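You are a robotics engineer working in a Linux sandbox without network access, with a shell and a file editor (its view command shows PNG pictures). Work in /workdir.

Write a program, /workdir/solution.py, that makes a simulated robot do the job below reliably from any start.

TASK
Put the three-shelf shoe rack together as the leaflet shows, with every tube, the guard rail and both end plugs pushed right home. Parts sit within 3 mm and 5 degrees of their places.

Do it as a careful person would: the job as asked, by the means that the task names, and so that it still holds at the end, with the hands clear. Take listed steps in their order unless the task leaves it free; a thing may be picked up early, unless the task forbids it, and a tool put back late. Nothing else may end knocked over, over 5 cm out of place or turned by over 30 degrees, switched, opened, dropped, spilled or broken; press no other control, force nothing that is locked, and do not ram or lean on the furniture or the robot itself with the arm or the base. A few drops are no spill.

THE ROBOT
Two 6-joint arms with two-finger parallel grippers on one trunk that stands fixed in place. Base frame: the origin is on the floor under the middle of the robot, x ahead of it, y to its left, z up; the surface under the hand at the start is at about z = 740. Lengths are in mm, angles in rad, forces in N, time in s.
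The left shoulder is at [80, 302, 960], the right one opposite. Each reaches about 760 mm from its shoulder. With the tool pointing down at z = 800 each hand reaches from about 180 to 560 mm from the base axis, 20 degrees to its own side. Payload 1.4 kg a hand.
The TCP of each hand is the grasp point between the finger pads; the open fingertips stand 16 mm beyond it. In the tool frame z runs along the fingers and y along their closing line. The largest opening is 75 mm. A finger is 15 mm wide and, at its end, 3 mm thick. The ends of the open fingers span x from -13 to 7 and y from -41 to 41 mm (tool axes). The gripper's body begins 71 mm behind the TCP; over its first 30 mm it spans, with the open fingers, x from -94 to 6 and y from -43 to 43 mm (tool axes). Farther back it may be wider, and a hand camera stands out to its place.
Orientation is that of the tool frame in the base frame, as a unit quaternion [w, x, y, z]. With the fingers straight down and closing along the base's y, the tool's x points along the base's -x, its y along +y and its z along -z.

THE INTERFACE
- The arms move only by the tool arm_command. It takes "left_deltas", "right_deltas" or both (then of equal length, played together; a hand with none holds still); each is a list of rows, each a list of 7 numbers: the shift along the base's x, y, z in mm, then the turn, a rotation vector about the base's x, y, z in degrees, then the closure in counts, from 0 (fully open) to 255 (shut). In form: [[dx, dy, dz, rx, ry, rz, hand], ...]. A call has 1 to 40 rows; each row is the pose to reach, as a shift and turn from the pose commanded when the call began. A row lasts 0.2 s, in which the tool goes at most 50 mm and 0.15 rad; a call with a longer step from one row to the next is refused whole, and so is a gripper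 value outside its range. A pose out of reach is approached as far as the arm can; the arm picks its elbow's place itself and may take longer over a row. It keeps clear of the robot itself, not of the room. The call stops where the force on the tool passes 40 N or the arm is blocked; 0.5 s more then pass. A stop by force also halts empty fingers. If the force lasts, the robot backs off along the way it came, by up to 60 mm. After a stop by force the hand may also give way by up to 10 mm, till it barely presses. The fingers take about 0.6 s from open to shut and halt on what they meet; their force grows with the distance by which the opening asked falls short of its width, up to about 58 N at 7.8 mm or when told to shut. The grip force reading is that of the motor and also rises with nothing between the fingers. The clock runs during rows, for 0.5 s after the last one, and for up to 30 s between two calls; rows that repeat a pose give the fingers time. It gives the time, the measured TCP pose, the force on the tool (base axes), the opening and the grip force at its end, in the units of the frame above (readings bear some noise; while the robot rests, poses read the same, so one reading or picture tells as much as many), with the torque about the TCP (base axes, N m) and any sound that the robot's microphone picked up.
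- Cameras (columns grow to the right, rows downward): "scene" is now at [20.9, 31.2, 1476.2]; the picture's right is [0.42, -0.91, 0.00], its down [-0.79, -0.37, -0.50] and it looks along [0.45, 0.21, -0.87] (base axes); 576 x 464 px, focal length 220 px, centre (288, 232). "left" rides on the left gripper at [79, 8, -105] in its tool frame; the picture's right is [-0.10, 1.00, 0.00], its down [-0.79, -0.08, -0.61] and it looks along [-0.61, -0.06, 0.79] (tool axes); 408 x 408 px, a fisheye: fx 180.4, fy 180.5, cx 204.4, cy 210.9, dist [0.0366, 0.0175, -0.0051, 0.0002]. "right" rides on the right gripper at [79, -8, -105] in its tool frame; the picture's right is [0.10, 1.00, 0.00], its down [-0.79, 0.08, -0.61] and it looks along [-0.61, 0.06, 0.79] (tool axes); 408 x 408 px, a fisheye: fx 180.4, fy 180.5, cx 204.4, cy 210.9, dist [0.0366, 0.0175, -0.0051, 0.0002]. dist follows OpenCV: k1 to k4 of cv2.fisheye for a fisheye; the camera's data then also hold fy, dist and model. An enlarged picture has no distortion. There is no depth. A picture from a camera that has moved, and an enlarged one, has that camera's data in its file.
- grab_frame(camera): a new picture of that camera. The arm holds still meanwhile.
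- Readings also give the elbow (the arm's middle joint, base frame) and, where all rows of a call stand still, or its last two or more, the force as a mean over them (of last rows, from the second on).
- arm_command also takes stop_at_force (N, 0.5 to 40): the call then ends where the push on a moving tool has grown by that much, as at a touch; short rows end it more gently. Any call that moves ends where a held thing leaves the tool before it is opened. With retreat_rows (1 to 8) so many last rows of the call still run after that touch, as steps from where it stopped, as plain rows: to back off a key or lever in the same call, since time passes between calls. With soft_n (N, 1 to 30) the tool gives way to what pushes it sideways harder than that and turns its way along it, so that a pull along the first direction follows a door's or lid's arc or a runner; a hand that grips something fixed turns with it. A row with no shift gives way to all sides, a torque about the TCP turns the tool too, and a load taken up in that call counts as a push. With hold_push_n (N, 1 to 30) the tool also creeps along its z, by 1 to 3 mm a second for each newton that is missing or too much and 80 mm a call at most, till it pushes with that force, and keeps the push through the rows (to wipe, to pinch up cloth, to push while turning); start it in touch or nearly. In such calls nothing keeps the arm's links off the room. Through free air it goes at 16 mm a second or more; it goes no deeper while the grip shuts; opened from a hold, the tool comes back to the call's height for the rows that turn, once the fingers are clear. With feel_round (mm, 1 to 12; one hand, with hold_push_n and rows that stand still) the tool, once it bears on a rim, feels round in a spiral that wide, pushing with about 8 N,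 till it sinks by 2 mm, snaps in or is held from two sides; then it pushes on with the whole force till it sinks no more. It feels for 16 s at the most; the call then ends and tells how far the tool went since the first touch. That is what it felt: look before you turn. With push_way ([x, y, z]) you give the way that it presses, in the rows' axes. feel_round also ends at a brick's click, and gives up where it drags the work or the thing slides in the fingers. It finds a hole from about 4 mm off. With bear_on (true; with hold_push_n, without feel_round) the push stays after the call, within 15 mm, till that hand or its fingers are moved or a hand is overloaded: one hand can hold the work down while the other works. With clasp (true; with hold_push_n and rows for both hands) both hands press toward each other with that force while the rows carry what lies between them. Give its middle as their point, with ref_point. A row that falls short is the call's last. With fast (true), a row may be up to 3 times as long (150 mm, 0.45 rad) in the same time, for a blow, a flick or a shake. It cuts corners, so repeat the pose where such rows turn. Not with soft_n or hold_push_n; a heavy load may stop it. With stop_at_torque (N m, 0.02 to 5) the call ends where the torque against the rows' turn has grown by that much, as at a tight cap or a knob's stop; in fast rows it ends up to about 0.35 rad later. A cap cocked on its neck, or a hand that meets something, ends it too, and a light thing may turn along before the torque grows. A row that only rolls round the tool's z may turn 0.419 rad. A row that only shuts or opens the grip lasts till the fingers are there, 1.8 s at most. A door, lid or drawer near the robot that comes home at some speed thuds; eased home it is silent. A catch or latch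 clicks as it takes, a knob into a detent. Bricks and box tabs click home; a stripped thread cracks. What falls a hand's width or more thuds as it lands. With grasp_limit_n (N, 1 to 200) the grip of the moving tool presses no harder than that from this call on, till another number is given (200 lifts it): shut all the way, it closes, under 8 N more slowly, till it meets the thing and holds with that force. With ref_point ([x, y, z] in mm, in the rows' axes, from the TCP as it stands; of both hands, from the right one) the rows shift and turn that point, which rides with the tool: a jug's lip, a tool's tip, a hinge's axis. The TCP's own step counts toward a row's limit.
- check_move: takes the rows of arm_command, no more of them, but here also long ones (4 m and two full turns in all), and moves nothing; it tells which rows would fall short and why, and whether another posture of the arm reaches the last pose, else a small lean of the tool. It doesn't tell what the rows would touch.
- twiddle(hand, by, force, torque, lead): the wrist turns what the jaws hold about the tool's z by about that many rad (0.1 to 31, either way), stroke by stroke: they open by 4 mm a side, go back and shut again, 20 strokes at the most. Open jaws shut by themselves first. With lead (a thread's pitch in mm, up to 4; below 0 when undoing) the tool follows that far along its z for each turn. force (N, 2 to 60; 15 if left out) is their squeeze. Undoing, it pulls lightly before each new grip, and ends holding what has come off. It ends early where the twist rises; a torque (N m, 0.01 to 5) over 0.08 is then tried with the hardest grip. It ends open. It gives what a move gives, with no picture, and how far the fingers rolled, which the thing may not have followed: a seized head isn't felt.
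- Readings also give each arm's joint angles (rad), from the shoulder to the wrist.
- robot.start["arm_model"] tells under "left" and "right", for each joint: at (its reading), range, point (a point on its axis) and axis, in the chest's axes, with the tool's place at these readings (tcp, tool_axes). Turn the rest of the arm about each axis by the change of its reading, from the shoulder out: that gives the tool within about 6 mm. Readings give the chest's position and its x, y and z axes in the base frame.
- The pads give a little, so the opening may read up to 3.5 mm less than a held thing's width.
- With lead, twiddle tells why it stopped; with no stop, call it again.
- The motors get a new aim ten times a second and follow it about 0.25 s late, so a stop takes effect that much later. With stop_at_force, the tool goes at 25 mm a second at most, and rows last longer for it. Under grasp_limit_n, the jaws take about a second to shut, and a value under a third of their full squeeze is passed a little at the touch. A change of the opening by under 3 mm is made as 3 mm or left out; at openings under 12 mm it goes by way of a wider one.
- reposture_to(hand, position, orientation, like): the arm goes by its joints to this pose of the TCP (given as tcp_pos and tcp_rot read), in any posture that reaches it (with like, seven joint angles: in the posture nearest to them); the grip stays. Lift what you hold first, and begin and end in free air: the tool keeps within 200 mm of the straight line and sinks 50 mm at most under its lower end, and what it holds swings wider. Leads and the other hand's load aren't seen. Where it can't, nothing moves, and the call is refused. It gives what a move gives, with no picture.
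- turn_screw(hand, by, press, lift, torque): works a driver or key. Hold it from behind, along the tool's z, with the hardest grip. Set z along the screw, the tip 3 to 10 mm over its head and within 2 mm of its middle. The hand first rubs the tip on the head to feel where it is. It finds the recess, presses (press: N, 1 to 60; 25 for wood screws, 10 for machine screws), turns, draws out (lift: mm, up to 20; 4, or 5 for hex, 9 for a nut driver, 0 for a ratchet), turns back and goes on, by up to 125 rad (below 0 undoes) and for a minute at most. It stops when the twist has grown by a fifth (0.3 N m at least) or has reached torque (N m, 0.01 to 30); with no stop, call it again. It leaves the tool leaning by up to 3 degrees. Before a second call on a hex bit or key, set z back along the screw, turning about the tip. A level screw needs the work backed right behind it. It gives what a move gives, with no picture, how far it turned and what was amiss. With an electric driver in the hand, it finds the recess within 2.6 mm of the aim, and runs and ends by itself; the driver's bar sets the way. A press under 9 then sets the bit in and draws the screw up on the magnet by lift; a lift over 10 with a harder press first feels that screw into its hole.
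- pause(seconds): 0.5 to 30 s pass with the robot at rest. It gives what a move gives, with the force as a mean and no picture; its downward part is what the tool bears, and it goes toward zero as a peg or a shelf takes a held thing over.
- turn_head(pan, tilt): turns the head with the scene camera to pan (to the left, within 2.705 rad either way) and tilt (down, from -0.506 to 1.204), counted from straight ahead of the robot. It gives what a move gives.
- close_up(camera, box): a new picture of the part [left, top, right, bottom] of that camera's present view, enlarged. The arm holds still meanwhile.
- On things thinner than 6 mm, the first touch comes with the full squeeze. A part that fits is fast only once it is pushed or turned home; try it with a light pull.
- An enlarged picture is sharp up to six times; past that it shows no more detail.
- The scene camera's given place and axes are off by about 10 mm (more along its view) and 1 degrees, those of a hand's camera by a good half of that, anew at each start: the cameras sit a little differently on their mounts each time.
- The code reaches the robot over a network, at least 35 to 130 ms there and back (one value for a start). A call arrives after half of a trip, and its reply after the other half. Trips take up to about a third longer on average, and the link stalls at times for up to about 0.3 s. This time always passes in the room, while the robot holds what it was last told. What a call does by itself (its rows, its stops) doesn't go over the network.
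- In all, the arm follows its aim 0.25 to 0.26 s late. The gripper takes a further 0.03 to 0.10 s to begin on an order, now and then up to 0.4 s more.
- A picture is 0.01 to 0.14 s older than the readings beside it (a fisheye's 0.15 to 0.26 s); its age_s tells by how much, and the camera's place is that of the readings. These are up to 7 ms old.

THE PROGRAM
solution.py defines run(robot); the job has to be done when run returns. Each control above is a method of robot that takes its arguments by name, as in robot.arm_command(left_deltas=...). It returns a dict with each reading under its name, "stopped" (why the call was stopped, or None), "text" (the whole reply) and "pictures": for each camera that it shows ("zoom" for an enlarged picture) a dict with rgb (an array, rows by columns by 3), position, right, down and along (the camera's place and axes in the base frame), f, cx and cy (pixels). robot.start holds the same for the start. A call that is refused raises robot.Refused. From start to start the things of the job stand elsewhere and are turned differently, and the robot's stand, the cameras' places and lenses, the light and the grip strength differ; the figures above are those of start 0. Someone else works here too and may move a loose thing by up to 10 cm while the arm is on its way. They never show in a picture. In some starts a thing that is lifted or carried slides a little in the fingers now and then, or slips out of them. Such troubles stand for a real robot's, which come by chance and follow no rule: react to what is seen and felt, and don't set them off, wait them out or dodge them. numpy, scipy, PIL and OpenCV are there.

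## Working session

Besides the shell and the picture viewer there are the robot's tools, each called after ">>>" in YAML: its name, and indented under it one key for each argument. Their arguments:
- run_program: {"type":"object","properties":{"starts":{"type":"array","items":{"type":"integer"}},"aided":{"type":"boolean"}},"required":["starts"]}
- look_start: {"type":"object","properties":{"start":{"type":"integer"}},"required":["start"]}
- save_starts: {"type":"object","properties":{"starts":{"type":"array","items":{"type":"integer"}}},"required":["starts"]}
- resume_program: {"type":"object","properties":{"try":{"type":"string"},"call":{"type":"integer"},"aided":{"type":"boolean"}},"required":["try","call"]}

Start 0 reads:
t: 0.0
left_tcp_pos: [264.2, 330.2, 1015.5]
left_tcp_rot: [-0.004, 0.004, 1.0, -0.004]
left_contact_force: [0.0, 0.0, 0.2]
left_torque: [-0.01, 0.0, 0.02]
left_finger_gap: 74.9
left_grip_force: 0.2
left_joint angles: [-0.126, -0.07, 0.0, 1.752, 1.466, 1.564, -0.133]
left_elbow: [62.0, 299.9, 1222.8]
right_tcp_pos: [269.1, 46.5, 977.4]
right_tcp_rot: [0.002, -0.002, 1.0, -0.001]
right_contact_force: [-0.2, -0.1, -0.8]
right_torque: [0.01, 0.01, 0.01]
right_finger_gap: 74.9
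right_grip_force: 0.0
right_joint angles: [0.942, 0.66, 0.0, 0.956, 1.525, 1.574, 0.937]
right_elbow: [167.1, -153.0, 1169.0]
chest position: [-0.1, 0.2, 960.0]
chest axes: [[1.0, -0.0004, 0.0], [0.0004, 1.0, 0.0], [0.0, 0.0, 1.0]]
head pan, tilt: [0.436, 1.051]
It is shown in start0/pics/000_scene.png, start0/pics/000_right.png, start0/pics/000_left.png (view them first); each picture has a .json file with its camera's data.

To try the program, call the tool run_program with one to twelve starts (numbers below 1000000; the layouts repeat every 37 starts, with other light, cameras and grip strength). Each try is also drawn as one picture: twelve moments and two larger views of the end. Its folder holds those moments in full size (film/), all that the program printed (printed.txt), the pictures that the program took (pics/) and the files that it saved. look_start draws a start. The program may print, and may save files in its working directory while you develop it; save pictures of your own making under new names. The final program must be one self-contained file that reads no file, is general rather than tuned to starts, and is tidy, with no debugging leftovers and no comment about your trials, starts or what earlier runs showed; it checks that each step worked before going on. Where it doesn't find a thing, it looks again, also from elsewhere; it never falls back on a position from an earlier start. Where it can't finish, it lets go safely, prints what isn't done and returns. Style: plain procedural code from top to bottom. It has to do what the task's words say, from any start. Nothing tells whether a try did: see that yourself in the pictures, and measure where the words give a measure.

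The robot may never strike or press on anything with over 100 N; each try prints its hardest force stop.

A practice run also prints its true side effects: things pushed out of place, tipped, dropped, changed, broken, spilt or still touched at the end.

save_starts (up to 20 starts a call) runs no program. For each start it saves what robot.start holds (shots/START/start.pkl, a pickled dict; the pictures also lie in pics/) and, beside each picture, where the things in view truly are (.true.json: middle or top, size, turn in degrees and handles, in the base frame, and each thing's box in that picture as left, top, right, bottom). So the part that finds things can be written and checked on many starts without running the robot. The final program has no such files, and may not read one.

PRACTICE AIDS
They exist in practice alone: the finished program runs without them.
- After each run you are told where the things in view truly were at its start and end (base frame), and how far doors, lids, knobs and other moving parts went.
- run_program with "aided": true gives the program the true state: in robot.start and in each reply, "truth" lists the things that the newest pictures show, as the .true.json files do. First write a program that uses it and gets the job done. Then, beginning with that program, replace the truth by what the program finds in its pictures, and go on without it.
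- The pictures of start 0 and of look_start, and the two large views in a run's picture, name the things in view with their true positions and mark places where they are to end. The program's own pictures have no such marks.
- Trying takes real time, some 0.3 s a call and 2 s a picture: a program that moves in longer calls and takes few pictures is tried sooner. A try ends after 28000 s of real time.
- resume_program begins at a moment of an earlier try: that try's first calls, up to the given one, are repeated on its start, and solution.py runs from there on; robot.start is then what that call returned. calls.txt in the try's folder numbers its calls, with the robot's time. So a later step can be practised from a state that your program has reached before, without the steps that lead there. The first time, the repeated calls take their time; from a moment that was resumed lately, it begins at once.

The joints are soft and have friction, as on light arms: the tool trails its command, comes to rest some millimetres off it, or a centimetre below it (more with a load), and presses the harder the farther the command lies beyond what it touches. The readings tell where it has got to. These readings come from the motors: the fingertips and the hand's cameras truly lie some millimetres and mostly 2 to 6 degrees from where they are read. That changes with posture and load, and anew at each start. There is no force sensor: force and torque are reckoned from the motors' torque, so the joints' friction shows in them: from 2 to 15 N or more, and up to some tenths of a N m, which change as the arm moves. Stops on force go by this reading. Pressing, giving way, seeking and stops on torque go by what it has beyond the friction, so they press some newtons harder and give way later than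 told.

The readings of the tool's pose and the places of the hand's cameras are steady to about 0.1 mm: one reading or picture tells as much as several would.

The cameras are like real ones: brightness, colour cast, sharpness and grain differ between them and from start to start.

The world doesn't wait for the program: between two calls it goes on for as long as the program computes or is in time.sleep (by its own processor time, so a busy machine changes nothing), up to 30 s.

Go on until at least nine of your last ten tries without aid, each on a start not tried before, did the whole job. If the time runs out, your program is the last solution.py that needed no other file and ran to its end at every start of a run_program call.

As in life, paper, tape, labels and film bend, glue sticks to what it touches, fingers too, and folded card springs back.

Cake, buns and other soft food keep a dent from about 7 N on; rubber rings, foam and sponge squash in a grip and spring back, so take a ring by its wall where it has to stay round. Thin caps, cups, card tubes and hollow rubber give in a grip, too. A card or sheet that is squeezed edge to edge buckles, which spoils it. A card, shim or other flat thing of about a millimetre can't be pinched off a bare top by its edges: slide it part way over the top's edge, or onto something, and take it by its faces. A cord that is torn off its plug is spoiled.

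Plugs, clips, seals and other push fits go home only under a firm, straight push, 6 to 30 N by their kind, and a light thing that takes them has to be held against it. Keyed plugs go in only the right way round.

```bash
cd /workdir; ls -laR . | head -50; cat start0/pics/*.json; nproc; free -g; python3 -V
```

```text
.:
total 16
drwxr-xr-x  4 agent agent 4096 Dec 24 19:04 .
drwxr-xr-x 22 root  root  4096 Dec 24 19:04 ..
drwxr-xr-x  2 agent agent 4096 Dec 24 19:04 pics
drwxr-xr-x  3 agent agent 4096 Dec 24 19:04 start0

./pics:
total 8
drwxr-xr-x 2 agent agent 4096 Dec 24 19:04 .
drwxr-xr-x 4 agent agent 4096 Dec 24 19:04 ..

./start0:
total 12
drwxr-xr-x 3 agent agent 4096 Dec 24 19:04 .
drwxr-xr-x 4 agent agent 4096 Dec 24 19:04 ..
drwxr-xr-x 2 agent agent 4096 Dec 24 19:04 pics

./start0/pics:
total 968
drwxr-xr-x 2 agent agent   4096 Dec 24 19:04 .
drwxr-xr-x 3 agent agent   4096 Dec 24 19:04 ..
-rw-r--r-- 1 agent agent    273 Jan  1  1970 000_left.json
-rw-r--r-- 1 agent agent 264467 Jan  1  1970 000_left.png
-rw-r--r-- 1 agent agent    269 Jan  1  1970 000_right.json
-rw-r--r-- 1 agent agent 274082 Jan  1  1970 000_right.png
-rw-r--r-- 1 agent agent    191 Jan  1  1970 000_scene.json
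-rw-r--r-- 1 agent agent 429736 Jan  1  1970 000_scene.png
{"position": [185.5, 339.9, 1120.7], "right": [0.1065, 0.9943, -0.007], "down": [0.7904, -0.0804, 0.6072], "along": [0.6032, -0.0702, -0.7945], "f": 180.4, "cx": 204.4, "cy": 210.9, "fy": 180.5, "dist": [0.0366, 0.0175, -0.0051, 0.0002], "model": "fisheye", "age_s": 0.217}{"position": [189.1, 39.2, 1081.3], "right": [-0.1005, 0.9949, 0.0002], "down": [0.7841, 0.079, 0.6157], "along": [0.6126, 0.0621, -0.788], "f": 180.4, "cx": 204.4, "cy": 210.9, "fy": 180.5, "dist": [0.0366, 0.0175, -0.0051, 0.0002], "model": "fisheye", "age_s": 0.208}{"position": [20.9, 31.2, 1476.2], "right": [0.4226, -0.9063, 0.0], "down": [-0.7867, -0.3668, -0.4965], "along": [0.45, 0.2098, -0.868], "f": 220.2, "cx": 288.0, "cy": 232.0, "age_s": 0.019}2
               total        used        free      shared  buff/cache   available
Mem:               3           0           3           0           0           3
Swap:              0           0           0
Python 3.13.15
```

View /workdir/start0/pics/000_scene.png

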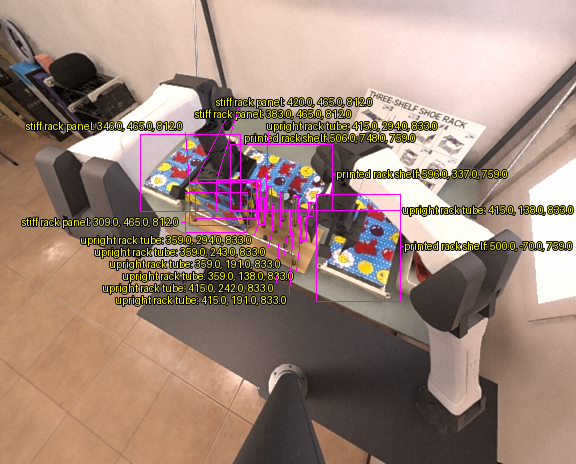

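View /workdir/start0/pics/000_right.png

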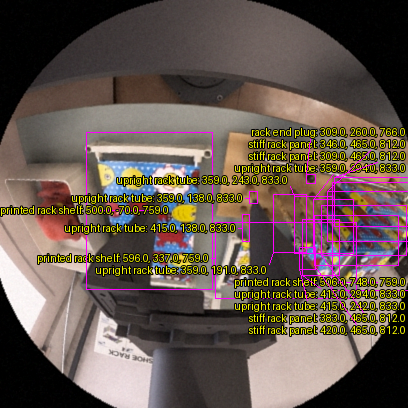

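View /workdir/start0/pics/000_left.png

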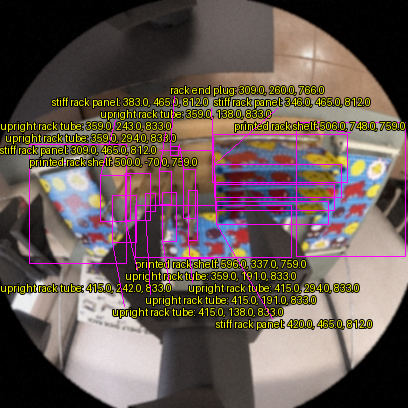

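>>> save_starts:
  starts: [0,1,2,3,4,5,6,7,8,9,10,11,12,13,14,15,16,17,18,19]

```text
shots/0: start.pkl, pics/000_scene.true.json, pics/000_right.true.json, pics/000_left.true.json
shots/1: start.pkl, pics/000_scene.true.json, pics/000_right.true.json, pics/000_left.true.json
shots/2: start.pkl, pics/000_scene.true.json, pics/000_right.true.json, pics/000_left.true.json
shots/3: start.pkl, pics/000_scene.true.json, pics/000_right.true.json, pics/000_left.true.json
shots/4: start.pkl, pics/000_scene.true.json, pics/000_right.true.json, pics/000_left.true.json
shots/5: start.pkl, pics/000_scene.true.json, pics/000_right.true.json, pics/000_left.true.json
shots/6: start.pkl, pics/000_scene.true.json, pics/000_right.true.json, pics/000_left.true.json
shots/7: start.pkl, pics/000_scene.true.json, pics/000_right.true.json, pics/000_left.true.json
shots/8: start.pkl, pics/000_scene.true.json, pics/000_right.true.json, pics/000_left.true.json
shots/9: start.pkl, pics/000_scene.true.json, pics/000_right.true.json, pics/000_left.true.json
shots/10: start.pkl, pics/000_scene.true.json, pics/000_right.true.json, pics/000_left.true.json
shots/11: start.pkl, pics/000_scene.true.json, pics/000_right.true.json, pics/000_left.true.json
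shots/12: start.pkl, pics/000_scene.true.json, pics/000_right.true.json, pics/000_left.true.json
shots/13: start.pkl, pics/000_scene.true.json, pics/000_right.true.json, pics/000_left.true.json
shots/14: start.pkl, pics/000_scene.true.json, pics/000_right.true.json, pics/000_left.true.json
shots/15: start.pkl, pics/000_scene.true.json, pics/000_right.true.json, pics/000_left.true.json
shots/16: start.pkl, pics/000_scene.true.json, pics/000_right.true.json, pics/000_left.true.json
shots/17: start.pkl, pics/000_scene.true.json, pics/000_right.true.json, pics/000_left.true.json
shots/18: start.pkl, pics/000_scene.true.json, pics/000_right.true.json, pics/000_left.true.json
shots/19: start.pkl, pics/000_scene.true.json, pics/000_right.true.json, pics/000_left.true.json
```

>>> look_start:
  start: 1

```text
t: 0.0
left_tcp_pos: [297.4, 366.2, 979.1]
left_tcp_rot: [-0.001, 0.003, 1.0, 0.002]
left_contact_force: [-0.3, -0.5, -0.3]
left_torque: [0.0, 0.0, 0.01]
left_finger_gap: 75.0
left_grip_force: 0.0
left_joint angles: [-0.229, 0.065, 0.0, 1.763, 1.316, 1.574, -0.234]
left_elbow: [95.9, 307.8, 1222.8]
right_tcp_pos: [269.8, 45.4, 977.4]
right_tcp_rot: [0.001, -0.002, 1.0, 0.0]
right_contact_force: [-0.9, 0.0, 0.2]
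right_torque: [0.02, 0.04, -0.03]
right_finger_gap: 75.0
right_grip_force: 0.0
right_joint angles: [0.939, 0.656, 0.0, 0.962, 1.522, 1.573, 0.934]
right_elbow: [167.2, -154.1, 1169.1]
chest position: [0.0, -0.1, 959.8]
chest axes: [[1.0, -0.0004, 0.0], [0.0004, 1.0, 0.0], [0.0, 0.0, 1.0]]
head pan, tilt: [0.38, 1.035]
pictures: runs/002_start1/pics/000_scene.png, runs/002_start1/pics/000_right.png, runs/002_start1/pics/000_left.png
```

```bash
cd /workdir; ls -R shots/0 runs; cat shots/0/pics/000_scene.true.json; echo; python3 -c "
import pickle
s=pickle.load(open('shots/0/start.pkl','rb'))
for k,v in s.items():
    if k=='pictures':
        for c,p in v.items(): print(c,{a:(b if a!='rgb' else b.shape) for a,b in p.items()})
    else: print(k,':',v)
"; pip list 2>/dev/null
```

```text
runs:
002_start1

runs/002_start1:
pics

runs/002_start1/pics:
000_left.json
000_left.png
000_right.json
000_right.png
000_scene.json
000_scene.png

shots/0:
pics
start.pkl

shots/0/pics:
000_left.json
000_left.png
000_left.true.json
000_right.json
000_right.png
000_right.true.json
000_scene.json
000_scene.png
000_scene.true.json
{"time_s": 0.0, "things": [{"name": "printed rack shelf", "centre": [596.0, 337.0, 759.0], "size": [440.0, 244.0, 38.0], "yaw": -91.0, "tilt": 0, "foot_top_z": [740.0, 778.0], "box": [230, 144, 332, 210]}, {"name": "printed rack shelf", "centre": [506.0, 748.0, 759.0], "size": [440.0, 244.0, 38.0], "yaw": -1.0, "tilt": 0, "foot_top_z": [740.0, 778.0], "box": [140, 134, 240, 211]}, {"name": "printed rack shelf", "centre": [500.0, -70.0, 759.0], "size": [440.0, 244.0, 38.0], "yaw": 0.0, "tilt": 0, "foot_top_z": [740.0, 778.0], "box": [316, 194, 400, 301]}, {"name": "upright rack tube", "centre": [359.0, 294.0, 833.0], "size": [10.0, 10.0, 165.0], "yaw": -90.0, "tilt":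 2, "foot_top_z": [751.0, 916.0], "box": [258, 198, 264, 224]}, {"name": "upright rack tube", "centre": [359.0, 243.0, 833.0], "size": [10.0, 10.0, 165.0], "yaw": -90.0, "tilt": 2, "foot_top_z": [751.0, 916.0], "box": [272, 203, 277, 229]}, {"name": "upright rack tube", "centre": [359.0, 191.0, 833.0], "size": [10.0, 10.0, 165.0], "yaw": -90.0, "tilt": 2, "foot_top_z": [751.0, 916.0], "box": [287, 209, 290, 235]}, {"name": "upright rack tube", "centre": [359.0, 138.0, 833.0], "size": [10.0, 10.0, 165.0], "yaw": -90.0, "tilt": 2, "foot_top_z": [751.0, 916.0], "box": [300, 215, 306, 240]}, {"name": "upright rack tube", "centre": [415.0, 294.0, 833.0], "size": [10.0, 10.0, 165.0], "yaw": -90.0, "tilt": 2, "foot_top_z": [751.0, 916.0], "box": [266, 186, 271, 213]}, {"name": "upright rack tube", "centre": [415.0, 242.0, 833.0], "size": [10.0, 10.0, 165.0], "yaw": -90.0, "tilt": 2, "foot_top_z": [751.0, 916.0], "box": [280, 191, 283, 218]}, {"name": "upright rack tube", "centre": [415.0, 191.0, 833.0], "size": [10.0, 10.0, 165.0], "yaw": -90.0, "tilt": 2, "foot_top_z": [751.0, 916.0], "box": [293, 196, 298, 223]}, {"name": "upright rack tube", "centre": [415.0, 138.0, 833.0], "size": [10.0, 10.0, 165.0], "yaw": -90.0, "tilt": 2, "foot_top_z": [751.0, 916.0], "box": [308, 202, 313, 216]}, {"name": "stiff rack panel", "centre": [309.0, 465.0, 812.0], "size": [244.0, 16.0, 122.0], "yaw": -90.0, "tilt": 0, "foot_top_z": [751.0, 873.0], "box": [185, 192, 247, 232]}, {"name": "stiff rack panel", "centre": [346.0, 465.0, 812.0], "size": [244.0, 16.0, 122.0], "yaw": -90.0, "tilt": 0, "foot_top_z": [751.0, 873.0], "box": [189, 182, 251, 225]}, {"name": "stiff rack panel", "centre": [383.0, 465.0, 812.0], "size": [244.0, 16.0, 122.0], "yaw": -90.0, "tilt": 0, "foot_top_z": [751.0, 873.0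], "box": [195, 179, 256, 218]}, {"name": "stiff rack panel", "centre": [420.0, 465.0, 812.0], "size": [244.0, 16.0, 122.0], "yaw": -90.0, "tilt": 0, "foot_top_z": [751.0, 873.0], "box": [216, 180, 260, 211]}, {"name": "rack end plug", "centre": [309.0, 260.0, 766.0], "size": [16.0, 16.0, 25.0], "yaw": -90.0, "tilt": 0, "foot_top_z": [753.0, 778.0]}]}
stopped : None
text : t: 0.0
left_tcp_pos: [264.2, 330.2, 1015.5]
left_tcp_rot: [-0.004, 0.004, 1.0, -0.004]
left_contact_force: [0.0, 0.0, 0.2]
left_torque: [-0.01, 0.0, 0.02]
left_finger_gap: 74.9
left_grip_force: 0.2
left_joint angles: [-0.126, -0.07, 0.0, 1.752, 1.466, 1.564, -0.133]
left_elbow: [62.0, 299.9, 1222.8]
right_tcp_pos: [269.1, 46.5, 977.4]
right_tcp_rot: [0.002, -0.002, 1.0, -0.001]
right_contact_force: [-0.2, -0.1, -0.8]
right_torque: [0.01, 0.01, 0.01]
right_finger_gap: 74.9
right_grip_force: 0.0
right_joint angles: [0.942, 0.66, 0.0, 0.956, 1.525, 1.574, 0.937]
right_elbow: [167.1, -153.0, 1169.0]
chest position: [-0.1, 0.2, 960.0]
chest axes: [[1.0, -0.0004, 0.0], [0.0004, 1.0, 0.0], [0.0, 0.0, 1.0]]
head pan, tilt: [0.436, 1.051]
t : 0.0
left_tcp_pos : [264.2, 330.2, 1015.5]
left_tcp_rot : [-0.004, 0.004, 1.0, -0.004]
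left_contact_force : [0.0, 0.0, 0.2]
left_torque : [-0.01, 0.0, 0.02]
left_finger_gap : 74.9
left_grip_force : 0.2
left_joint angles : [-0.126, -0.07, 0.0, 1.752, 1.466, 1.564, -0.133]
left_elbow : [62.0, 299.9, 1222.8]
right_tcp_pos : [269.1, 46.5, 977.4]
right_tcp_rot : [0.002, -0.002, 1.0, -0.001]
right_contact_force : [-0.2, -0.1, -0.8]
right_torque : [0.01, 0.01, 0.01]
right_finger_gap : 74.9
right_grip_force : 0.0
right_joint angles : [0.942, 0.66, 0.0, 0.956, 1.525, 1.574, 0.937]
right_elbow : [167.1, -153.0, 1169.0]
chest position : [-0.1, 0.2, 960.0]
chest axes : [[1.0, -0.0004, 0.0], [0.0004, 1.0, 0.0], [0.0, 0.0, 1.0]]
head pan, tilt : [0.436, 1.051]
scene {'position': array([  20.9,   31.2, 1476.2]), 'right': array([ 0.4226, -0.9063,  0.    ]), 'down': array([-0.7867, -0.3668, -0.4965]), 'along': array([ 0.45  ,  0.2098, -0.868 ]), 'f': 220.2, 'cx': 288.0, 'cy': 232.0, 'age_s': 0.019, 'rgb': (464, 576, 3)}
right {'position': array([ 189.1,   39.2, 1081.3]), 'right': array([-1.005e-01,  9.949e-01,  2.000e-04]), 'down': array([0.7841, 0.079 , 0.6157]), 'along': array([ 0.6126,  0.0621, -0.788 ]), 'f': 180.4, 'cx': 204.4, 'cy': 210.9, 'fy': 180.5, 'dist': array([ 0.0366,  0.0175, -0.0051,  0.0002]), 'model': 'fisheye', 'age_s': 0.208, 'rgb': (408, 408, 3)}
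left {'position': array([ 185.5,  339.9, 1120.7]), 'right': array([ 0.1065,  0.9943, -0.007 ]), 'down': array([ 0.7904, -0.0804,  0.6072]), 'along': array([ 0.6032, -0.0702, -0.7945]), 'f': 180.4, 'cx': 204.4, 'cy': 210.9, 'fy': 180.5, 'dist': array([ 0.0366,  0.0175, -0.0051,  0.0002]), 'model': 'fisheye', 'age_s': 0.217, 'rgb': (408, 408, 3)}
arm_model : {'left': {'at': [-0.12531, -0.06912, 0.0, 1.75231, 1.46695, 1.56329, -0.13334], 'range': [[-2.58309, 3.01942], [-1.53589, 2.05949], [0.0, 0.0], [0.03491, 3.05433], [-1.53589, 1.53589], [0.03491, 3.10669], [-2.05949, 2.05949]], 'point': [[60.0, 300.0, -40.9], [79.8, 302.5, 0.0], [79.8, 302.5, 0.0], [61.8, 300.2, 263.4], [310.0, 331.5, 295.5], [348.5, 336.3, 221.2], [309.1, 331.1, 186.2]], 'axis': [[0.0, 0.0, -1.0], [-0.125, 0.9922, 0.0], [0.0, 0.0, 0.0], [-0.125, 0.9922, 0.0], [-0.125, 0.9922, 0.0], [0.9921, 0.125, -0.0086], [0.0076, 0.0085, 0.9999]], 'slides': [False, False, False, False, False, False, False], 'tcp': [264.1, 330.4, 55.5], 'tool_axes': [[-0.9999, 0.0081, 0.0075], [0.008, 0.9999, -0.0085], [-0.0076, -0.0085, -0.9999]]}, 'right': {'at': [0.94195, 0.65939, 0.0, 0.95609, 1.52507, 1.57429, 0.93759], 'range': [[-2.58309, 3.01942], [-1.53589, 2.05949], [0.0, 0.0], [0.03491, 3.05433], [-1.53589, 1.53589], [0.03491, 3.10669], [-2.05949, 2.05949]], 'point': [[60.0, -300.0, -40.9], [71.7, -283.8, 0.0], [71.7, -283.8, 0.0], [166.9, -153.0, 208.6], [312.4, 47.1, 257.6], [335.7, 79.1, 183.6], [312.6, 47.1, 148.3]], 'axis': [[0.0, 0.0, 1.0], [-0.8087, 0.5882, 0.0], [0.0, 0.0, 0.0], [-0.8087, 0.5882, 0.0], [-0.8087, 0.5882, 0.0], [-0.5882, -0.8087, -0.0008], [0.0033, -0.0014, -1.0]], 'slides': [False, False, False, False, False, False, False], 'tcp': [269.0, 46.7, 17.2], 'tool_axes': [[-1.0, -0.0044, -0.0033], [-0.0043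, 1.0, -0.0014], [0.0033, -0.0014, -1.0]]}}
```

View /workdir/shots/0/pics/000_scene.png

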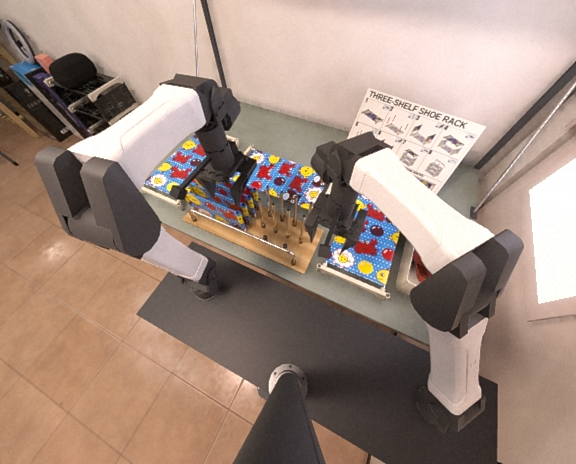

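```bash
cd /workdir; cat shots/0/pics/000_left.true.json | python3 -m json.tool --compact | tr '{' '\n' | cut -c1-200; cat shots/0/pics/000_right.true.json | tr '{' '\n' | cut -c1-200; python3 - <<'E'
import json,pickle
for s in range(20):
    things={}
    for c in ['scene','left','right']:
        for t in json.load(open(f'shots/{s}/pics/000_{c}.true.json'))['things']:
            things[(t['name'],tuple(t['centre']))]=t
    st=pickle.load(open(f'shots/{s}/start.pkl','rb'))
    print('---',s, st['left_tcp_pos'],st['right_tcp_pos'],st['head pan, tilt'])
    for k,t in things.items():
        if 'tube' in k[0] or 'panel' in k[0]: continue
        print('  ',k,t['size'],t['yaw'])
    print('   tubes',[ (k[1][:2]) for k in things if 'tube' in k[0]])
    print('   panels',[ (k[1][:2],things[k]['yaw']) for k in things if 'panel' in k[0]])
E
```

```text
"time_s":0.0,"things":[
"name":"printed rack shelf","centre":[596.0,337.0,759.0],"size":[440.0,244.0,38.0],"yaw":-91.0,"tilt":0,"foot_top_z":[740.0,778.0],"box":[135,205,291,257]},
"name":"printed rack shelf","centre":[506.0,748.0,759.0],"size":[440.0,244.0,38.0],"yaw":-1.0,"tilt":0,"foot_top_z":[740.0,778.0],"box":[296,122,405,256]},
"name":"printed rack shelf","centre":[500.0,-70.0,759.0],"size":[440.0,244.0,38.0],"yaw":0.0,"tilt":0,"foot_top_z":[740.0,778.0],"box":[29,144,126,263]},
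"name":"upright rack tube","centre":[359.0,294.0,833.0],"size":[10.0,10.0,165.0],"yaw":-90.0,"tilt":2,"foot_top_z":[751.0,916.0],"box":[183,169,195,218]},
"name":"upright rack tube","centre":[359.0,243.0,833.0],"size":[10.0,10.0,165.0],"yaw":-90.0,"tilt":2,"foot_top_z":[751.0,916.0],"box":[159,171,171,204]},
"name":"upright rack tube","centre":[359.0,191.0,833.0],"size":[10.0,10.0,165.0],"yaw":-90.0,"tilt":2,"foot_top_z":[751.0,916.0],"box":[125,173,150,220]},
"name":"upright rack tube","centre":[359.0,138.0,833.0],"size":[10.0,10.0,165.0],"yaw":-90.0,"tilt":2,"foot_top_z":[751.0,916.0],"box":[100,175,130,221]},
"name":"upright rack tube","centre":[415.0,294.0,833.0],"size":[10.0,10.0,165.0],"yaw":-90.0,"tilt":2,"foot_top_z":[751.0,916.0],"box":[188,190,197,240]},
"name":"upright rack tube","centre":[415.0,242.0,833.0],"size":[10.0,10.0,165.0],"yaw":-90.0,"tilt":2,"foot_top_z":[751.0,916.0],"box":[162,192,176,241]},
"name":"upright rack tube","centre":[415.0,191.0,833.0],"size":[10.0,10.0,165.0],"yaw":-90.0,"tilt":2,"foot_top_z":[751.0,916.0],"box":[145,193,155,211]},
"name":"upright rack tube","centre":[415.0,138.0,833.0],"size":[10.0,10.0,165.0],"yaw":-90.0,"tilt":2,"foot_top_z":[751.0,916.0],"box":[112,195,136,242]},
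"name":"stiff rack panel","centre":[309.0,465.0,812.0],"size":[244.0,16.0,122.0],"yaw":-90.0,"tilt":0,"foot_top_z":[751.0,873.0],"box":[212,134,347,182]},
"name":"stiff rack panel","centre":[346.0,465.0,812.0],"size":[244.0,16.0,122.0],"yaw":-90.0,"tilt":0,"foot_top_z":[751.0,873.0],"box":[214,164,341,197]},
"name":"stiff rack panel","centre":[383.0,465.0,812.0],"size":[244.0,16.0,122.0],"yaw":-90.0,"tilt":0,"foot_top_z":[751.0,873.0],"box":[215,184,334,210]},
"name":"stiff rack panel","centre":[420.0,465.0,812.0],"size":[244.0,16.0,122.0],"yaw":-90.0,"tilt":0,"foot_top_z":[751.0,873.0],"box":[216,201,328,224]},
"name":"rack end plug","centre":[309.0,260.0,766.0],"size":[16.0,16.0,25.0],"yaw":-90.0,"tilt":0,"foot_top_z":[753.0,778.0],"box":[170,146,178,155]}]}

"time_s": 0.0, "things": [
"name": "printed rack shelf", "centre": [596.0, 337.0, 759.0], "size": [440.0, 244.0, 38.0], "yaw": -91.0, "tilt": 0, "foot_top_z": [740.0, 778.0], "box": [215, 222, 356, 298]}, 
"name": "printed rack shelf", "centre": [506.0, 748.0, 759.0], "size": [440.0, 244.0, 38.0], "yaw": -1.0, "tilt": 0, "foot_top_z": [740.0, 778.0], "box": [332, 182, 422, 290]}, 
"name": "printed rack shelf", "centre": [500.0, -70.0, 759.0], "size": [440.0, 244.0, 38.0], "yaw": 0.0, "tilt": 0, "foot_top_z": [740.0, 778.0], "box": [86, 132, 212, 289]}, 
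"name": "upright rack tube", "centre": [359.0, 294.0, 833.0], "size": [10.0, 10.0, 165.0], "yaw": -90.0, "tilt": 2, "foot_top_z": [751.0, 916.0], "box": [313, 199, 353, 253]}, 
"name": "upright rack tube", "centre": [359.0, 243.0, 833.0], "size": [10.0, 10.0, 165.0], "yaw": -90.0, "tilt": 2, "foot_top_z": [751.0, 916.0], "box": [294, 196, 332, 253]}, 
"name": "upright rack tube", "centre": [359.0, 191.0, 833.0], "size": [10.0, 10.0, 165.0], "yaw": -90.0, "tilt": 2, "foot_top_z": [751.0, 916.0], "box": [273, 194, 306, 252]}, 
"name": "upright rack tube", "centre": [359.0, 138.0, 833.0], "size": [10.0, 10.0, 165.0], "yaw": -90.0, "tilt": 2, "foot_top_z": [751.0, 916.0], "box": [249, 191, 257, 203]}, 
"name": "upright rack tube", "centre": [415.0, 294.0, 833.0], "size": [10.0, 10.0, 165.0], "yaw": -90.0, "tilt": 2, "foot_top_z": [751.0, 916.0], "box": [302, 219, 339, 275]}, 
"name": "upright rack tube", "centre": [415.0, 242.0, 833.0], "size": [10.0, 10.0, 165.0], "yaw": -90.0, "tilt": 2, "foot_top_z": [751.0, 916.0], "box": [299, 247, 315, 269]}, 
"name": "upright rack tube", "centre": [415.0, 191.0, 833.0], "size": [10.0, 10.0, 165.0], "yaw": -90.0, "tilt": 2, "foot_top_z": [751.0, 916.0]}, 
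"name": "upright rack tube", "centre": [415.0, 138.0, 833.0], "size": [10.0, 10.0, 165.0], "yaw": -90.0, "tilt": 2, "foot_top_z": [751.0, 916.0], "box": [242, 214, 249, 241]}, 
"name": "stiff rack panel", "centre": [309.0, 465.0, 812.0], "size": [244.0, 16.0, 122.0], "yaw": -90.0, "tilt": 0, "foot_top_z": [751.0, 873.0], "box": [334, 177, 420, 226]}, 
"name": "stiff rack panel", "centre": [346.0, 465.0, 812.0], "size": [244.0, 16.0, 122.0], "yaw": -90.0, "tilt": 0, "foot_top_z": [751.0, 873.0], "box": [327, 191, 413, 241]}, 
"name": "stiff rack panel", "centre": [383.0, 465.0, 812.0], "size": [244.0, 16.0, 122.0], "yaw": -90.0, "tilt": 0, "foot_top_z": [751.0, 873.0], "box": [321, 205, 406, 255]}, 
"name": "stiff rack panel", "centre": [420.0, 465.0, 812.0], "size": [244.0, 16.0, 122.0], "yaw": -90.0, "tilt": 0, "foot_top_z": [751.0, 873.0], "box": [314, 215, 398, 265]}, 
"name": "rack end plug", "centre": [309.0, 260.0, 766.0], "size": [16.0, 16.0, 25.0], "yaw": -90.0, "tilt": 0, "foot_top_z": [753.0, 778.0], "box": [306, 174, 315, 183]}]}
--- 0 [264.2, 330.2, 1015.5] [269.1, 46.5, 977.4] [0.436, 1.051]
   ('printed rack shelf', (596.0, 337.0, 759.0)) [440.0, 244.0, 38.0] -91.0
   ('printed rack shelf', (506.0, 748.0, 759.0)) [440.0, 244.0, 38.0] -1.0
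   ('printed rack shelf', (500.0, -70.0, 759.0)) [440.0, 244.0, 38.0] 0.0
   ('rack end plug', (309.0, 260.0, 766.0)) [16.0, 16.0, 25.0] -90.0
   tubes [(359.0, 294.0), (359.0, 243.0), (359.0, 191.0), (359.0, 138.0), (415.0, 294.0), (415.0, 242.0), (415.0, 191.0), (415.0, 138.0)]
   panels [((309.0, 465.0), -90.0), ((346.0, 465.0), -90.0), ((383.0, 465.0), -90.0), ((420.0, 465.0), -90.0)]
--- 1 [297.4, 366.2, 979.1] [269.8, 45.4, 977.4] [0.38, 1.035]
   ('printed rack shelf', (595.0, 340.0, 759.0)) [440.0, 244.0, 38.0] -90.0
   ('printed rack shelf', (500.0, 750.0, 759.0)) [440.0, 244.0, 38.0] 0.0
   ('printed rack shelf', (500.0, -70.0, 759.0)) [440.0, 244.0, 38.0] 0.0
   ('rack end plug', (309.0, 260.0, 766.0)) [16.0, 16.0, 25.0] -90.0
   tubes [(359.0, 294.0), (359.0, 243.0), (359.0, 191.0), (359.0, 138.0), (415.0, 294.0), (415.0, 242.0), (415.0, 191.0), (415.0, 138.0)]
   panels [((309.0, 465.0), -90.0), ((346.0, 465.0), -90.0), ((383.0, 465.0), -90.0), ((420.0, 465.0), -90.0)]
--- 2 [298.8, 416.7, 1003.6] [270.0, 40.9, 977.7] [0.511, 1.07]
   ('printed rack shelf', (595.0, 340.0, 759.0)) [440.0, 244.0, 38.0] -90.0
   ('printed rack shelf', (528.0, 770.0, 759.0)) [440.0, 244.0, 38.0] 6.0
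   ('printed rack shelf', (500.0, -70.0, 759.0)) [440.0, 244.0, 38.0] 0.0
   ('rack end plug', (309.0, 260.0, 766.0)) [16.0, 16.0, 25.0] -90.0
   tubes [(359.0, 294.0), (359.0, 243.0), (359.0, 191.0), (359.0, 138.0), (415.0, 294.0), (415.0, 242.0), (415.0, 191.0), (415.0, 138.0)]
   panels [((309.0, 465.0), -90.0), ((346.0, 465.0), -90.0), ((383.0, 465.0), -90.0), ((420.0, 465.0), -90.0)]
--- 3 [158.1, 538.6, 1008.5] [271.9, 20.5, 977.8] [0.503, 1.061]
   ('printed rack shelf', (606.0, 352.0, 759.0)) [440.0, 244.0, 38.0] -88.0
   ('printed rack shelf', (496.0, 759.0, 759.0)) [440.0, 244.0, 38.0] 2.0
   ('printed rack shelf', (500.0, -70.0, 759.0)) [440.0, 244.0, 38.0] 0.0
   ('rack end plug', (309.0, 260.0, 766.0)) [16.0, 16.0, 25.0] -90.0
   tubes [(359.0, 294.0), (359.0, 243.0), (359.0, 191.0), (359.0, 138.0), (415.0, 294.0), (415.0, 242.0), (415.0, 191.0), (415.0, 138.0)]
   panels [((309.0, 465.0), -90.0), ((346.0, 465.0), -90.0), ((383.0, 465.0), -90.0), ((420.0, 465.0), -90.0)]
--- 4 [334.6, 350.8, 978.8] [271.8, 18.0, 978.4] [0.492, 1.07]
   ('printed rack shelf', (595.0, 340.0, 759.0)) [440.0, 244.0, 38.0] -90.0
   ('printed rack shelf', (500.0, 750.0, 759.0)) [440.0, 244.0, 38.0] 0.0
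   ('printed rack shelf', (476.0, -50.0, 759.0)) [440.0, 244.0, 38.0] 0.0
   ('rack end plug', (314.0, 269.0, 766.0)) [16.0, 16.0, 25.0] -89.0
   tubes [(364.0, 304.0), (364.0, 252.0), (365.0, 200.0), (365.0, 148.0), (420.0, 304.0), (420.0, 253.0), (421.0, 201.0), (421.0, 148.0)]
   panels [((311.0, 474.0), -89.0), ((348.0, 474.0), -89.0), ((385.0, 475.0), -89.0), ((422.0, 475.0), -89.0)]
--- 5 [263.2, 370.4, 979.4] [269.6, 43.2, 977.3] [0.469, 1.044]
   ('printed rack shelf', (604.0, 359.0, 759.0)) [440.0, 244.0, 38.0] -86.0
   ('printed rack shelf', (482.0, 762.0, 759.0)) [440.0, 244.0, 38.0] 4.0
   ('printed rack shelf', (500.0, -70.0, 759.0)) [440.0, 244.0, 38.0] 0.0
   ('rack end plug', (312.0, 265.0, 766.0)) [16.0, 16.0, 25.0] -92.0
   tubes [(363.0, 298.0), (361.0, 246.0), (360.0, 194.0), (358.0, 142.0), (419.0, 296.0), (417.0, 244.0), (416.0, 192.0), (414.0, 140.0)]
   panels [((318.0, 470.0), -92.0), ((355.0, 468.0), -92.0), ((392.0, 467.0), -92.0), ((429.0, 466.0), -92.0)]
--- 6 [158.5, 540.9, 1002.2] [271.1, 27.5, 978.0] [0.422, 1.044]
   ('printed rack shelf', (595.0, 340.0, 759.0)) [440.0, 244.0, 38.0] -90.0
   ('printed rack shelf', (500.0, 750.0, 759.0)) [440.0, 244.0, 38.0] 0.0
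   ('printed rack shelf', (499.0, -60.0, 759.0)) [440.0, 244.0, 38.0] 0.0
   ('rack end plug', (309.0, 260.0, 766.0)) [16.0, 16.0, 25.0] -90.0
   tubes [(359.0, 294.0), (359.0, 243.0), (359.0, 191.0), (359.0, 138.0), (415.0, 294.0), (415.0, 242.0), (415.0, 191.0), (415.0, 138.0)]
   panels [((309.0, 465.0), -90.0), ((346.0, 465.0), -90.0), ((383.0, 465.0), -90.0), ((420.0, 465.0), -90.0)]
--- 7 [248.1, 361.2, 1017.1] [273.4, 9.5, 977.8] [0.375, 1.002]
   ('printed rack shelf', (645.0, 340.0, 759.0)) [440.0, 244.0, 38.0] -90.0
   ('printed rack shelf', (550.0, 750.0, 759.0)) [440.0, 244.0, 38.0] 0.0
   ('printed rack shelf', (550.0, -70.0, 759.0)) [440.0, 244.0, 38.0] 0.0
   ('rack end plug', (359.0, 260.0, 766.0)) [16.0, 16.0, 25.0] -90.0
   tubes [(409.0, 294.0), (409.0, 243.0), (409.0, 191.0), (409.0, 138.0), (465.0, 294.0), (465.0, 242.0), (465.0, 191.0), (465.0, 138.0)]
   panels [((359.0, 465.0), -90.0), ((396.0, 465.0), -90.0), ((433.0, 465.0), -90.0), ((470.0, 465.0), -90.0)]
--- 8 [284.5, 357.8, 1009.0] [306.2, -300.5, 1008.9] [0.475, 1.138]
   ('printed rack shelf', (501.0, 358.0, 759.0)) [440.0, 244.0, 38.0] -88.0
   ('printed rack shelf', (400.0, 750.0, 759.0)) [440.0, 244.0, 38.0] 0.0
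   ('printed rack shelf', (410.0, -70.0, 759.0)) [440.0, 244.0, 38.0] 0.0
   ('rack end plug', (210.0, 270.0, 766.0)) [16.0, 16.0, 25.0] -91.0
   tubes [(261.0, 304.0), (260.0, 252.0), (260.0, 200.0), (259.0, 148.0), (317.0, 303.0), (316.0, 251.0), (316.0, 200.0), (315.0, 147.0)]
   panels [((213.0, 475.0), -91.0), ((250.0, 476.0), -91.0), ((287.0, 474.0), -91.0), ((324.0, 474.0), -91.0)]
--- 9 [296.1, 343.1, 979.5] [271.7, 23.3, 978.4] [0.419, 1.049]
   ('printed rack shelf', (596.0, 332.0, 759.0)) [440.0, 244.0, 38.0] -92.0
   ('printed rack shelf', (515.0, 746.0, 759.0)) [440.0, 244.0, 38.0] -2.0
   ('printed rack shelf', (500.0, -70.0, 759.0)) [440.0, 244.0, 38.0] 0.0
   ('rack end plug', (311.0, 251.0, 766.0)) [16.0, 16.0, 25.0] -90.0
   tubes [(361.0, 285.0), (361.0, 233.0), (360.0, 181.0), (360.0, 129.0), (417.0, 284.0), (417.0, 232.0), (416.0, 180.0), (416.0, 128.0)]
   panels [((312.0, 456.0), -90.0), ((349.0, 455.0), -90.0), ((386.0, 455.0), -90.0), ((423.0, 455.0), -90.0)]
--- 10 [329.6, 361.3, 979.0] [267.2, 49.9, 976.7] [0.445, 1.033]
   ('printed rack shelf', (603.0, 349.0, 759.0)) [440.0, 244.0, 38.0] -90.0
   ('printed rack shelf', (511.0, 759.0, 759.0)) [440.0, 244.0, 38.0] 0.0
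   ('printed rack shelf', (523.0, -65.0, 759.0)) [440.0, 244.0, 38.0] 0.0
   ('rack end plug', (309.0, 260.0, 766.0)) [16.0, 16.0, 25.0] -90.0
   tubes [(359.0, 294.0), (359.0, 243.0), (359.0, 191.0), (359.0, 138.0), (415.0, 294.0), (415.0, 242.0), (415.0, 191.0), (415.0, 138.0)]
   panels [((309.0, 465.0), -90.0), ((346.0, 465.0), -90.0), ((383.0, 465.0), -90.0), ((420.0, 465.0), -90.0)]
--- 11 [242.8, 363.5, 979.2] [272.0, 26.4, 978.8] [0.457, 1.044]
   ('printed rack shelf', (604.0, 341.0, 759.0)) [440.0, 244.0, 38.0] -88.0
   ('printed rack shelf', (496.0, 748.0, 759.0)) [440.0, 244.0, 38.0] 2.0
   ('printed rack shelf', (500.0, -70.0, 759.0)) [440.0, 244.0, 38.0] 0.0
   ('rack end plug', (309.0, 260.0, 766.0)) [16.0, 16.0, 25.0] -90.0
   tubes [(359.0, 294.0), (359.0, 243.0), (359.0, 191.0), (359.0, 138.0), (415.0, 294.0), (415.0, 242.0), (415.0, 191.0), (415.0, 138.0)]
   panels [((309.0, 465.0), -90.0), ((346.0, 465.0), -90.0), ((383.0, 465.0), -90.0), ((420.0, 465.0), -90.0)]
--- 12 [158.8, 542.5, 979.9] [271.2, 29.6, 977.6] [0.353, 0.998]
   ('printed rack shelf', (664.0, 364.0, 759.0)) [440.0, 244.0, 38.0] -88.0
   ('printed rack shelf', (555.0, 771.0, 759.0)) [440.0, 244.0, 38.0] 2.0
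   ('printed rack shelf', (536.0, -66.0, 759.0)) [440.0, 244.0, 38.0] -1.0
   ('rack end plug', (361.0, 258.0, 766.0)) [16.0, 16.0, 25.0] -91.0
   tubes [(411.0, 291.0), (410.0, 240.0), (409.0, 188.0), (408.0, 135.0), (467.0, 290.0), (466.0, 238.0), (465.0, 186.0), (464.0, 134.0)]
   panels [((365.0, 463.0), -91.0), ((402.0, 462.0), -91.0), ((439.0, 461.0), -91.0), ((476.0, 461.0), -91.0)]
--- 13 [158.9, 539.4, 979.0] [267.4, 49.1, 977.0] [0.394, 1.037]
   ('printed rack shelf', (618.0, 348.0, 759.0)) [440.0, 244.0, 38.0] -92.0
   ('printed rack shelf', (535.0, 761.0, 759.0)) [440.0, 244.0, 38.0] -2.0
   ('printed rack shelf', (491.0, -70.0, 759.0)) [440.0, 244.0, 38.0] 0.0
   ('rack end plug', (309.0, 260.0, 766.0)) [16.0, 16.0, 25.0] -90.0
   tubes [(359.0, 294.0), (359.0, 243.0), (359.0, 191.0), (359.0, 138.0), (415.0, 294.0), (415.0, 242.0), (415.0, 191.0), (415.0, 138.0)]
   panels [((309.0, 465.0), -90.0), ((346.0, 465.0), -90.0), ((383.0, 465.0), -90.0), ((420.0, 465.0), -90.0)]
--- 14 [289.4, 363.4, 979.4] [271.6, 26.3, 977.5] [0.417, 1.051]
   ('printed rack shelf', (613.0, 347.0, 759.0)) [440.0, 244.0, 38.0] -89.0
   ('printed rack shelf', (513.0, 755.0, 759.0)) [440.0, 244.0, 38.0] 1.0
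   ('printed rack shelf', (490.0, -65.0, 759.0)) [440.0, 244.0, 38.0] 2.0
   ('rack end plug', (313.0, 269.0, 766.0)) [16.0, 16.0, 25.0] -91.0
   tubes [(364.0, 303.0), (363.0, 251.0), (362.0, 199.0), (361.0, 147.0), (420.0, 301.0), (419.0, 249.0), (418.0, 198.0), (417.0, 145.0)]
   panels [((318.0, 474.0), -91.0), ((355.0, 473.0), -91.0), ((392.0, 473.0), -91.0), ((429.0, 472.0), -91.0)]
--- 15 [267.5, 404.0, 979.3] [272.6, 29.9, 977.6] [0.492, 1.063]
   ('printed rack shelf', (595.0, 340.0, 759.0)) [440.0, 244.0, 38.0] -90.0
   ('printed rack shelf', (500.0, 750.0, 759.0)) [440.0, 244.0, 38.0] 0.0
   ('printed rack shelf', (500.0, -70.0, 759.0)) [440.0, 244.0, 38.0] 0.0
   ('rack end plug', (309.0, 260.0, 766.0)) [16.0, 16.0, 25.0] -90.0
   tubes [(359.0, 294.0), (359.0, 243.0), (359.0, 191.0), (359.0, 138.0), (415.0, 294.0), (415.0, 242.0), (415.0, 191.0), (415.0, 138.0)]
   panels [((309.0, 465.0), -90.0), ((346.0, 465.0), -90.0), ((383.0, 465.0), -90.0), ((420.0, 465.0), -90.0)]
--- 16 [286.3, 355.0, 1011.6] [306.7, -301.7, 1011.4] [0.485, 1.094]
   ('printed rack shelf', (551.0, 353.0, 759.0)) [440.0, 244.0, 38.0] -93.0
   ('printed rack shelf', (479.0, 768.0, 759.0)) [440.0, 244.0, 38.0] -3.0
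   ('printed rack shelf', (452.0, -65.0, 759.0)) [440.0, 244.0, 38.0] 0.0
   ('rack end plug', (259.0, 260.0, 766.0)) [16.0, 16.0, 25.0] -90.0
   tubes [(309.0, 294.0), (309.0, 243.0), (309.0, 191.0), (309.0, 139.0), (365.0, 294.0), (365.0, 242.0), (365.0, 191.0), (365.0, 138.0)]
   panels [((261.0, 465.0), -85.0), ((296.0, 465.0), -90.0), ((333.0, 465.0), -90.0), ((370.0, 465.0), -90.0)]
--- 17 [298.5, 376.1, 979.4] [271.1, 35.6, 977.5] [0.426, 1.052]
   ('printed rack shelf', (605.0, 354.0, 759.0)) [440.0, 244.0, 38.0] -92.0
   ('printed rack shelf', (526.0, 767.0, 759.0)) [440.0, 244.0, 38.0] -2.0
   ('printed rack shelf', (475.0, -60.0, 759.0)) [440.0, 244.0, 38.0] 0.0
   ('rack end plug', (309.0, 260.0, 766.0)) [16.0, 16.0, 25.0] -90.0
   tubes [(359.0, 294.0), (359.0, 243.0), (359.0, 191.0), (359.0, 138.0), (415.0, 294.0), (415.0, 242.0), (415.0, 191.0), (415.0, 138.0)]
   panels [((309.0, 465.0), -90.0), ((346.0, 465.0), -90.0), ((383.0, 465.0), -90.0), ((420.0, 465.0), -90.0)]
--- 18 [327.1, 410.3, 978.5] [269.9, 43.2, 977.6] [0.534, 1.079]
   ('printed rack shelf', (598.0, 349.0, 759.0)) [440.0, 244.0, 38.0] -91.0
   ('printed rack shelf', (510.0, 760.0, 759.0)) [440.0, 244.0, 38.0] -1.0
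   ('printed rack shelf', (500.0, -70.0, 759.0)) [440.0, 244.0, 38.0] 0.0
   ('rack end plug', (309.0, 260.0, 766.0)) [16.0, 16.0, 25.0] -90.0
   tubes [(359.0, 294.0), (359.0, 243.0), (359.0, 191.0), (359.0, 138.0), (415.0, 294.0), (415.0, 242.0), (415.0, 191.0), (415.0, 138.0)]
   panels [((309.0, 465.0), -90.0), ((346.0, 465.0), -90.0), ((383.0, 465.0), -90.0), ((420.0, 465.0), -90.0)]
--- 19 [295.5, 438.2, 979.3] [272.4, 51.4, 976.9] [0.4, 1.042]
   ('printed rack shelf', (615.0, 331.0, 759.0)) [440.0, 244.0, 38.0] -90.0
   ('printed rack shelf', (521.0, 741.0, 759.0)) [440.0, 244.0, 38.0] 0.0
   ('printed rack shelf', (500.0, -70.0, 759.0)) [440.0, 244.0, 38.0] 0.0
   ('rack end plug', (315.0, 250.0, 766.0)) [16.0, 16.0, 25.0] -90.0
   tubes [(365.0, 284.0), (365.0, 233.0), (365.0, 181.0), (365.0, 128.0), (421.0, 284.0), (421.0, 232.0), (421.0, 181.0), (421.0, 128.0)]
   panels [((314.0, 455.0), -90.0), ((351.0, 455.0), -90.0), ((388.0, 455.0), -90.0), ((425.0, 455.0), -90.0)]
```

```bash
cd /workdir; cat > solution.py <<'E'
import numpy as np
def line(robot, dl, dr):
    dl=np.array(dl,float); dr=np.array(dr,float)
    n=int(np.ceil(max(np.linalg.norm(dl),np.linalg.norm(dr))/40))+1
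    L=[list(dl*(i+1)/n)+[0,0,0,0] for i in range(n)]
    R=[list(dr*(i+1)/n)+[0,0,0,0] for i in range(n)]
    r=robot.arm_command(left_deltas=L,right_deltas=R)
    print(r['text']); return r
def run(robot):
    print([a for a in dir(robot) if not a.startswith('__')])
    s=robot.start
    r=line(robot,np.array([100,620,1050])-s['left_tcp_pos'],np.array([200,-400,1050])-s['right_tcp_pos'])
    print(r.keys())
    r=robot.turn_head(pan=0.0,tilt=0.8); print(r['text'])
    r=robot.grab_frame(camera='scene'); print(r['text'])
    r=robot.turn_head(pan=0.436,tilt=1.051)
    r=robot.grab_frame(camera='scene')
    for box in ([345,80,490,200],[345,80,420,150],[400,90,490,160],[345,120,420,190],[390,130,470,200],[170,160,330,290],[240,180,330,280],[170,160,260,250],[220,120,350,230],[310,180,420,310],[130,110,250,220]):
        r=robot.close_up(camera='scene',box=box); print(r['text'], {k:(v if k!='rgb' else v.shape) for k,v in r['pictures']['zoom'].items()})
E
```

```text
(no output)
```

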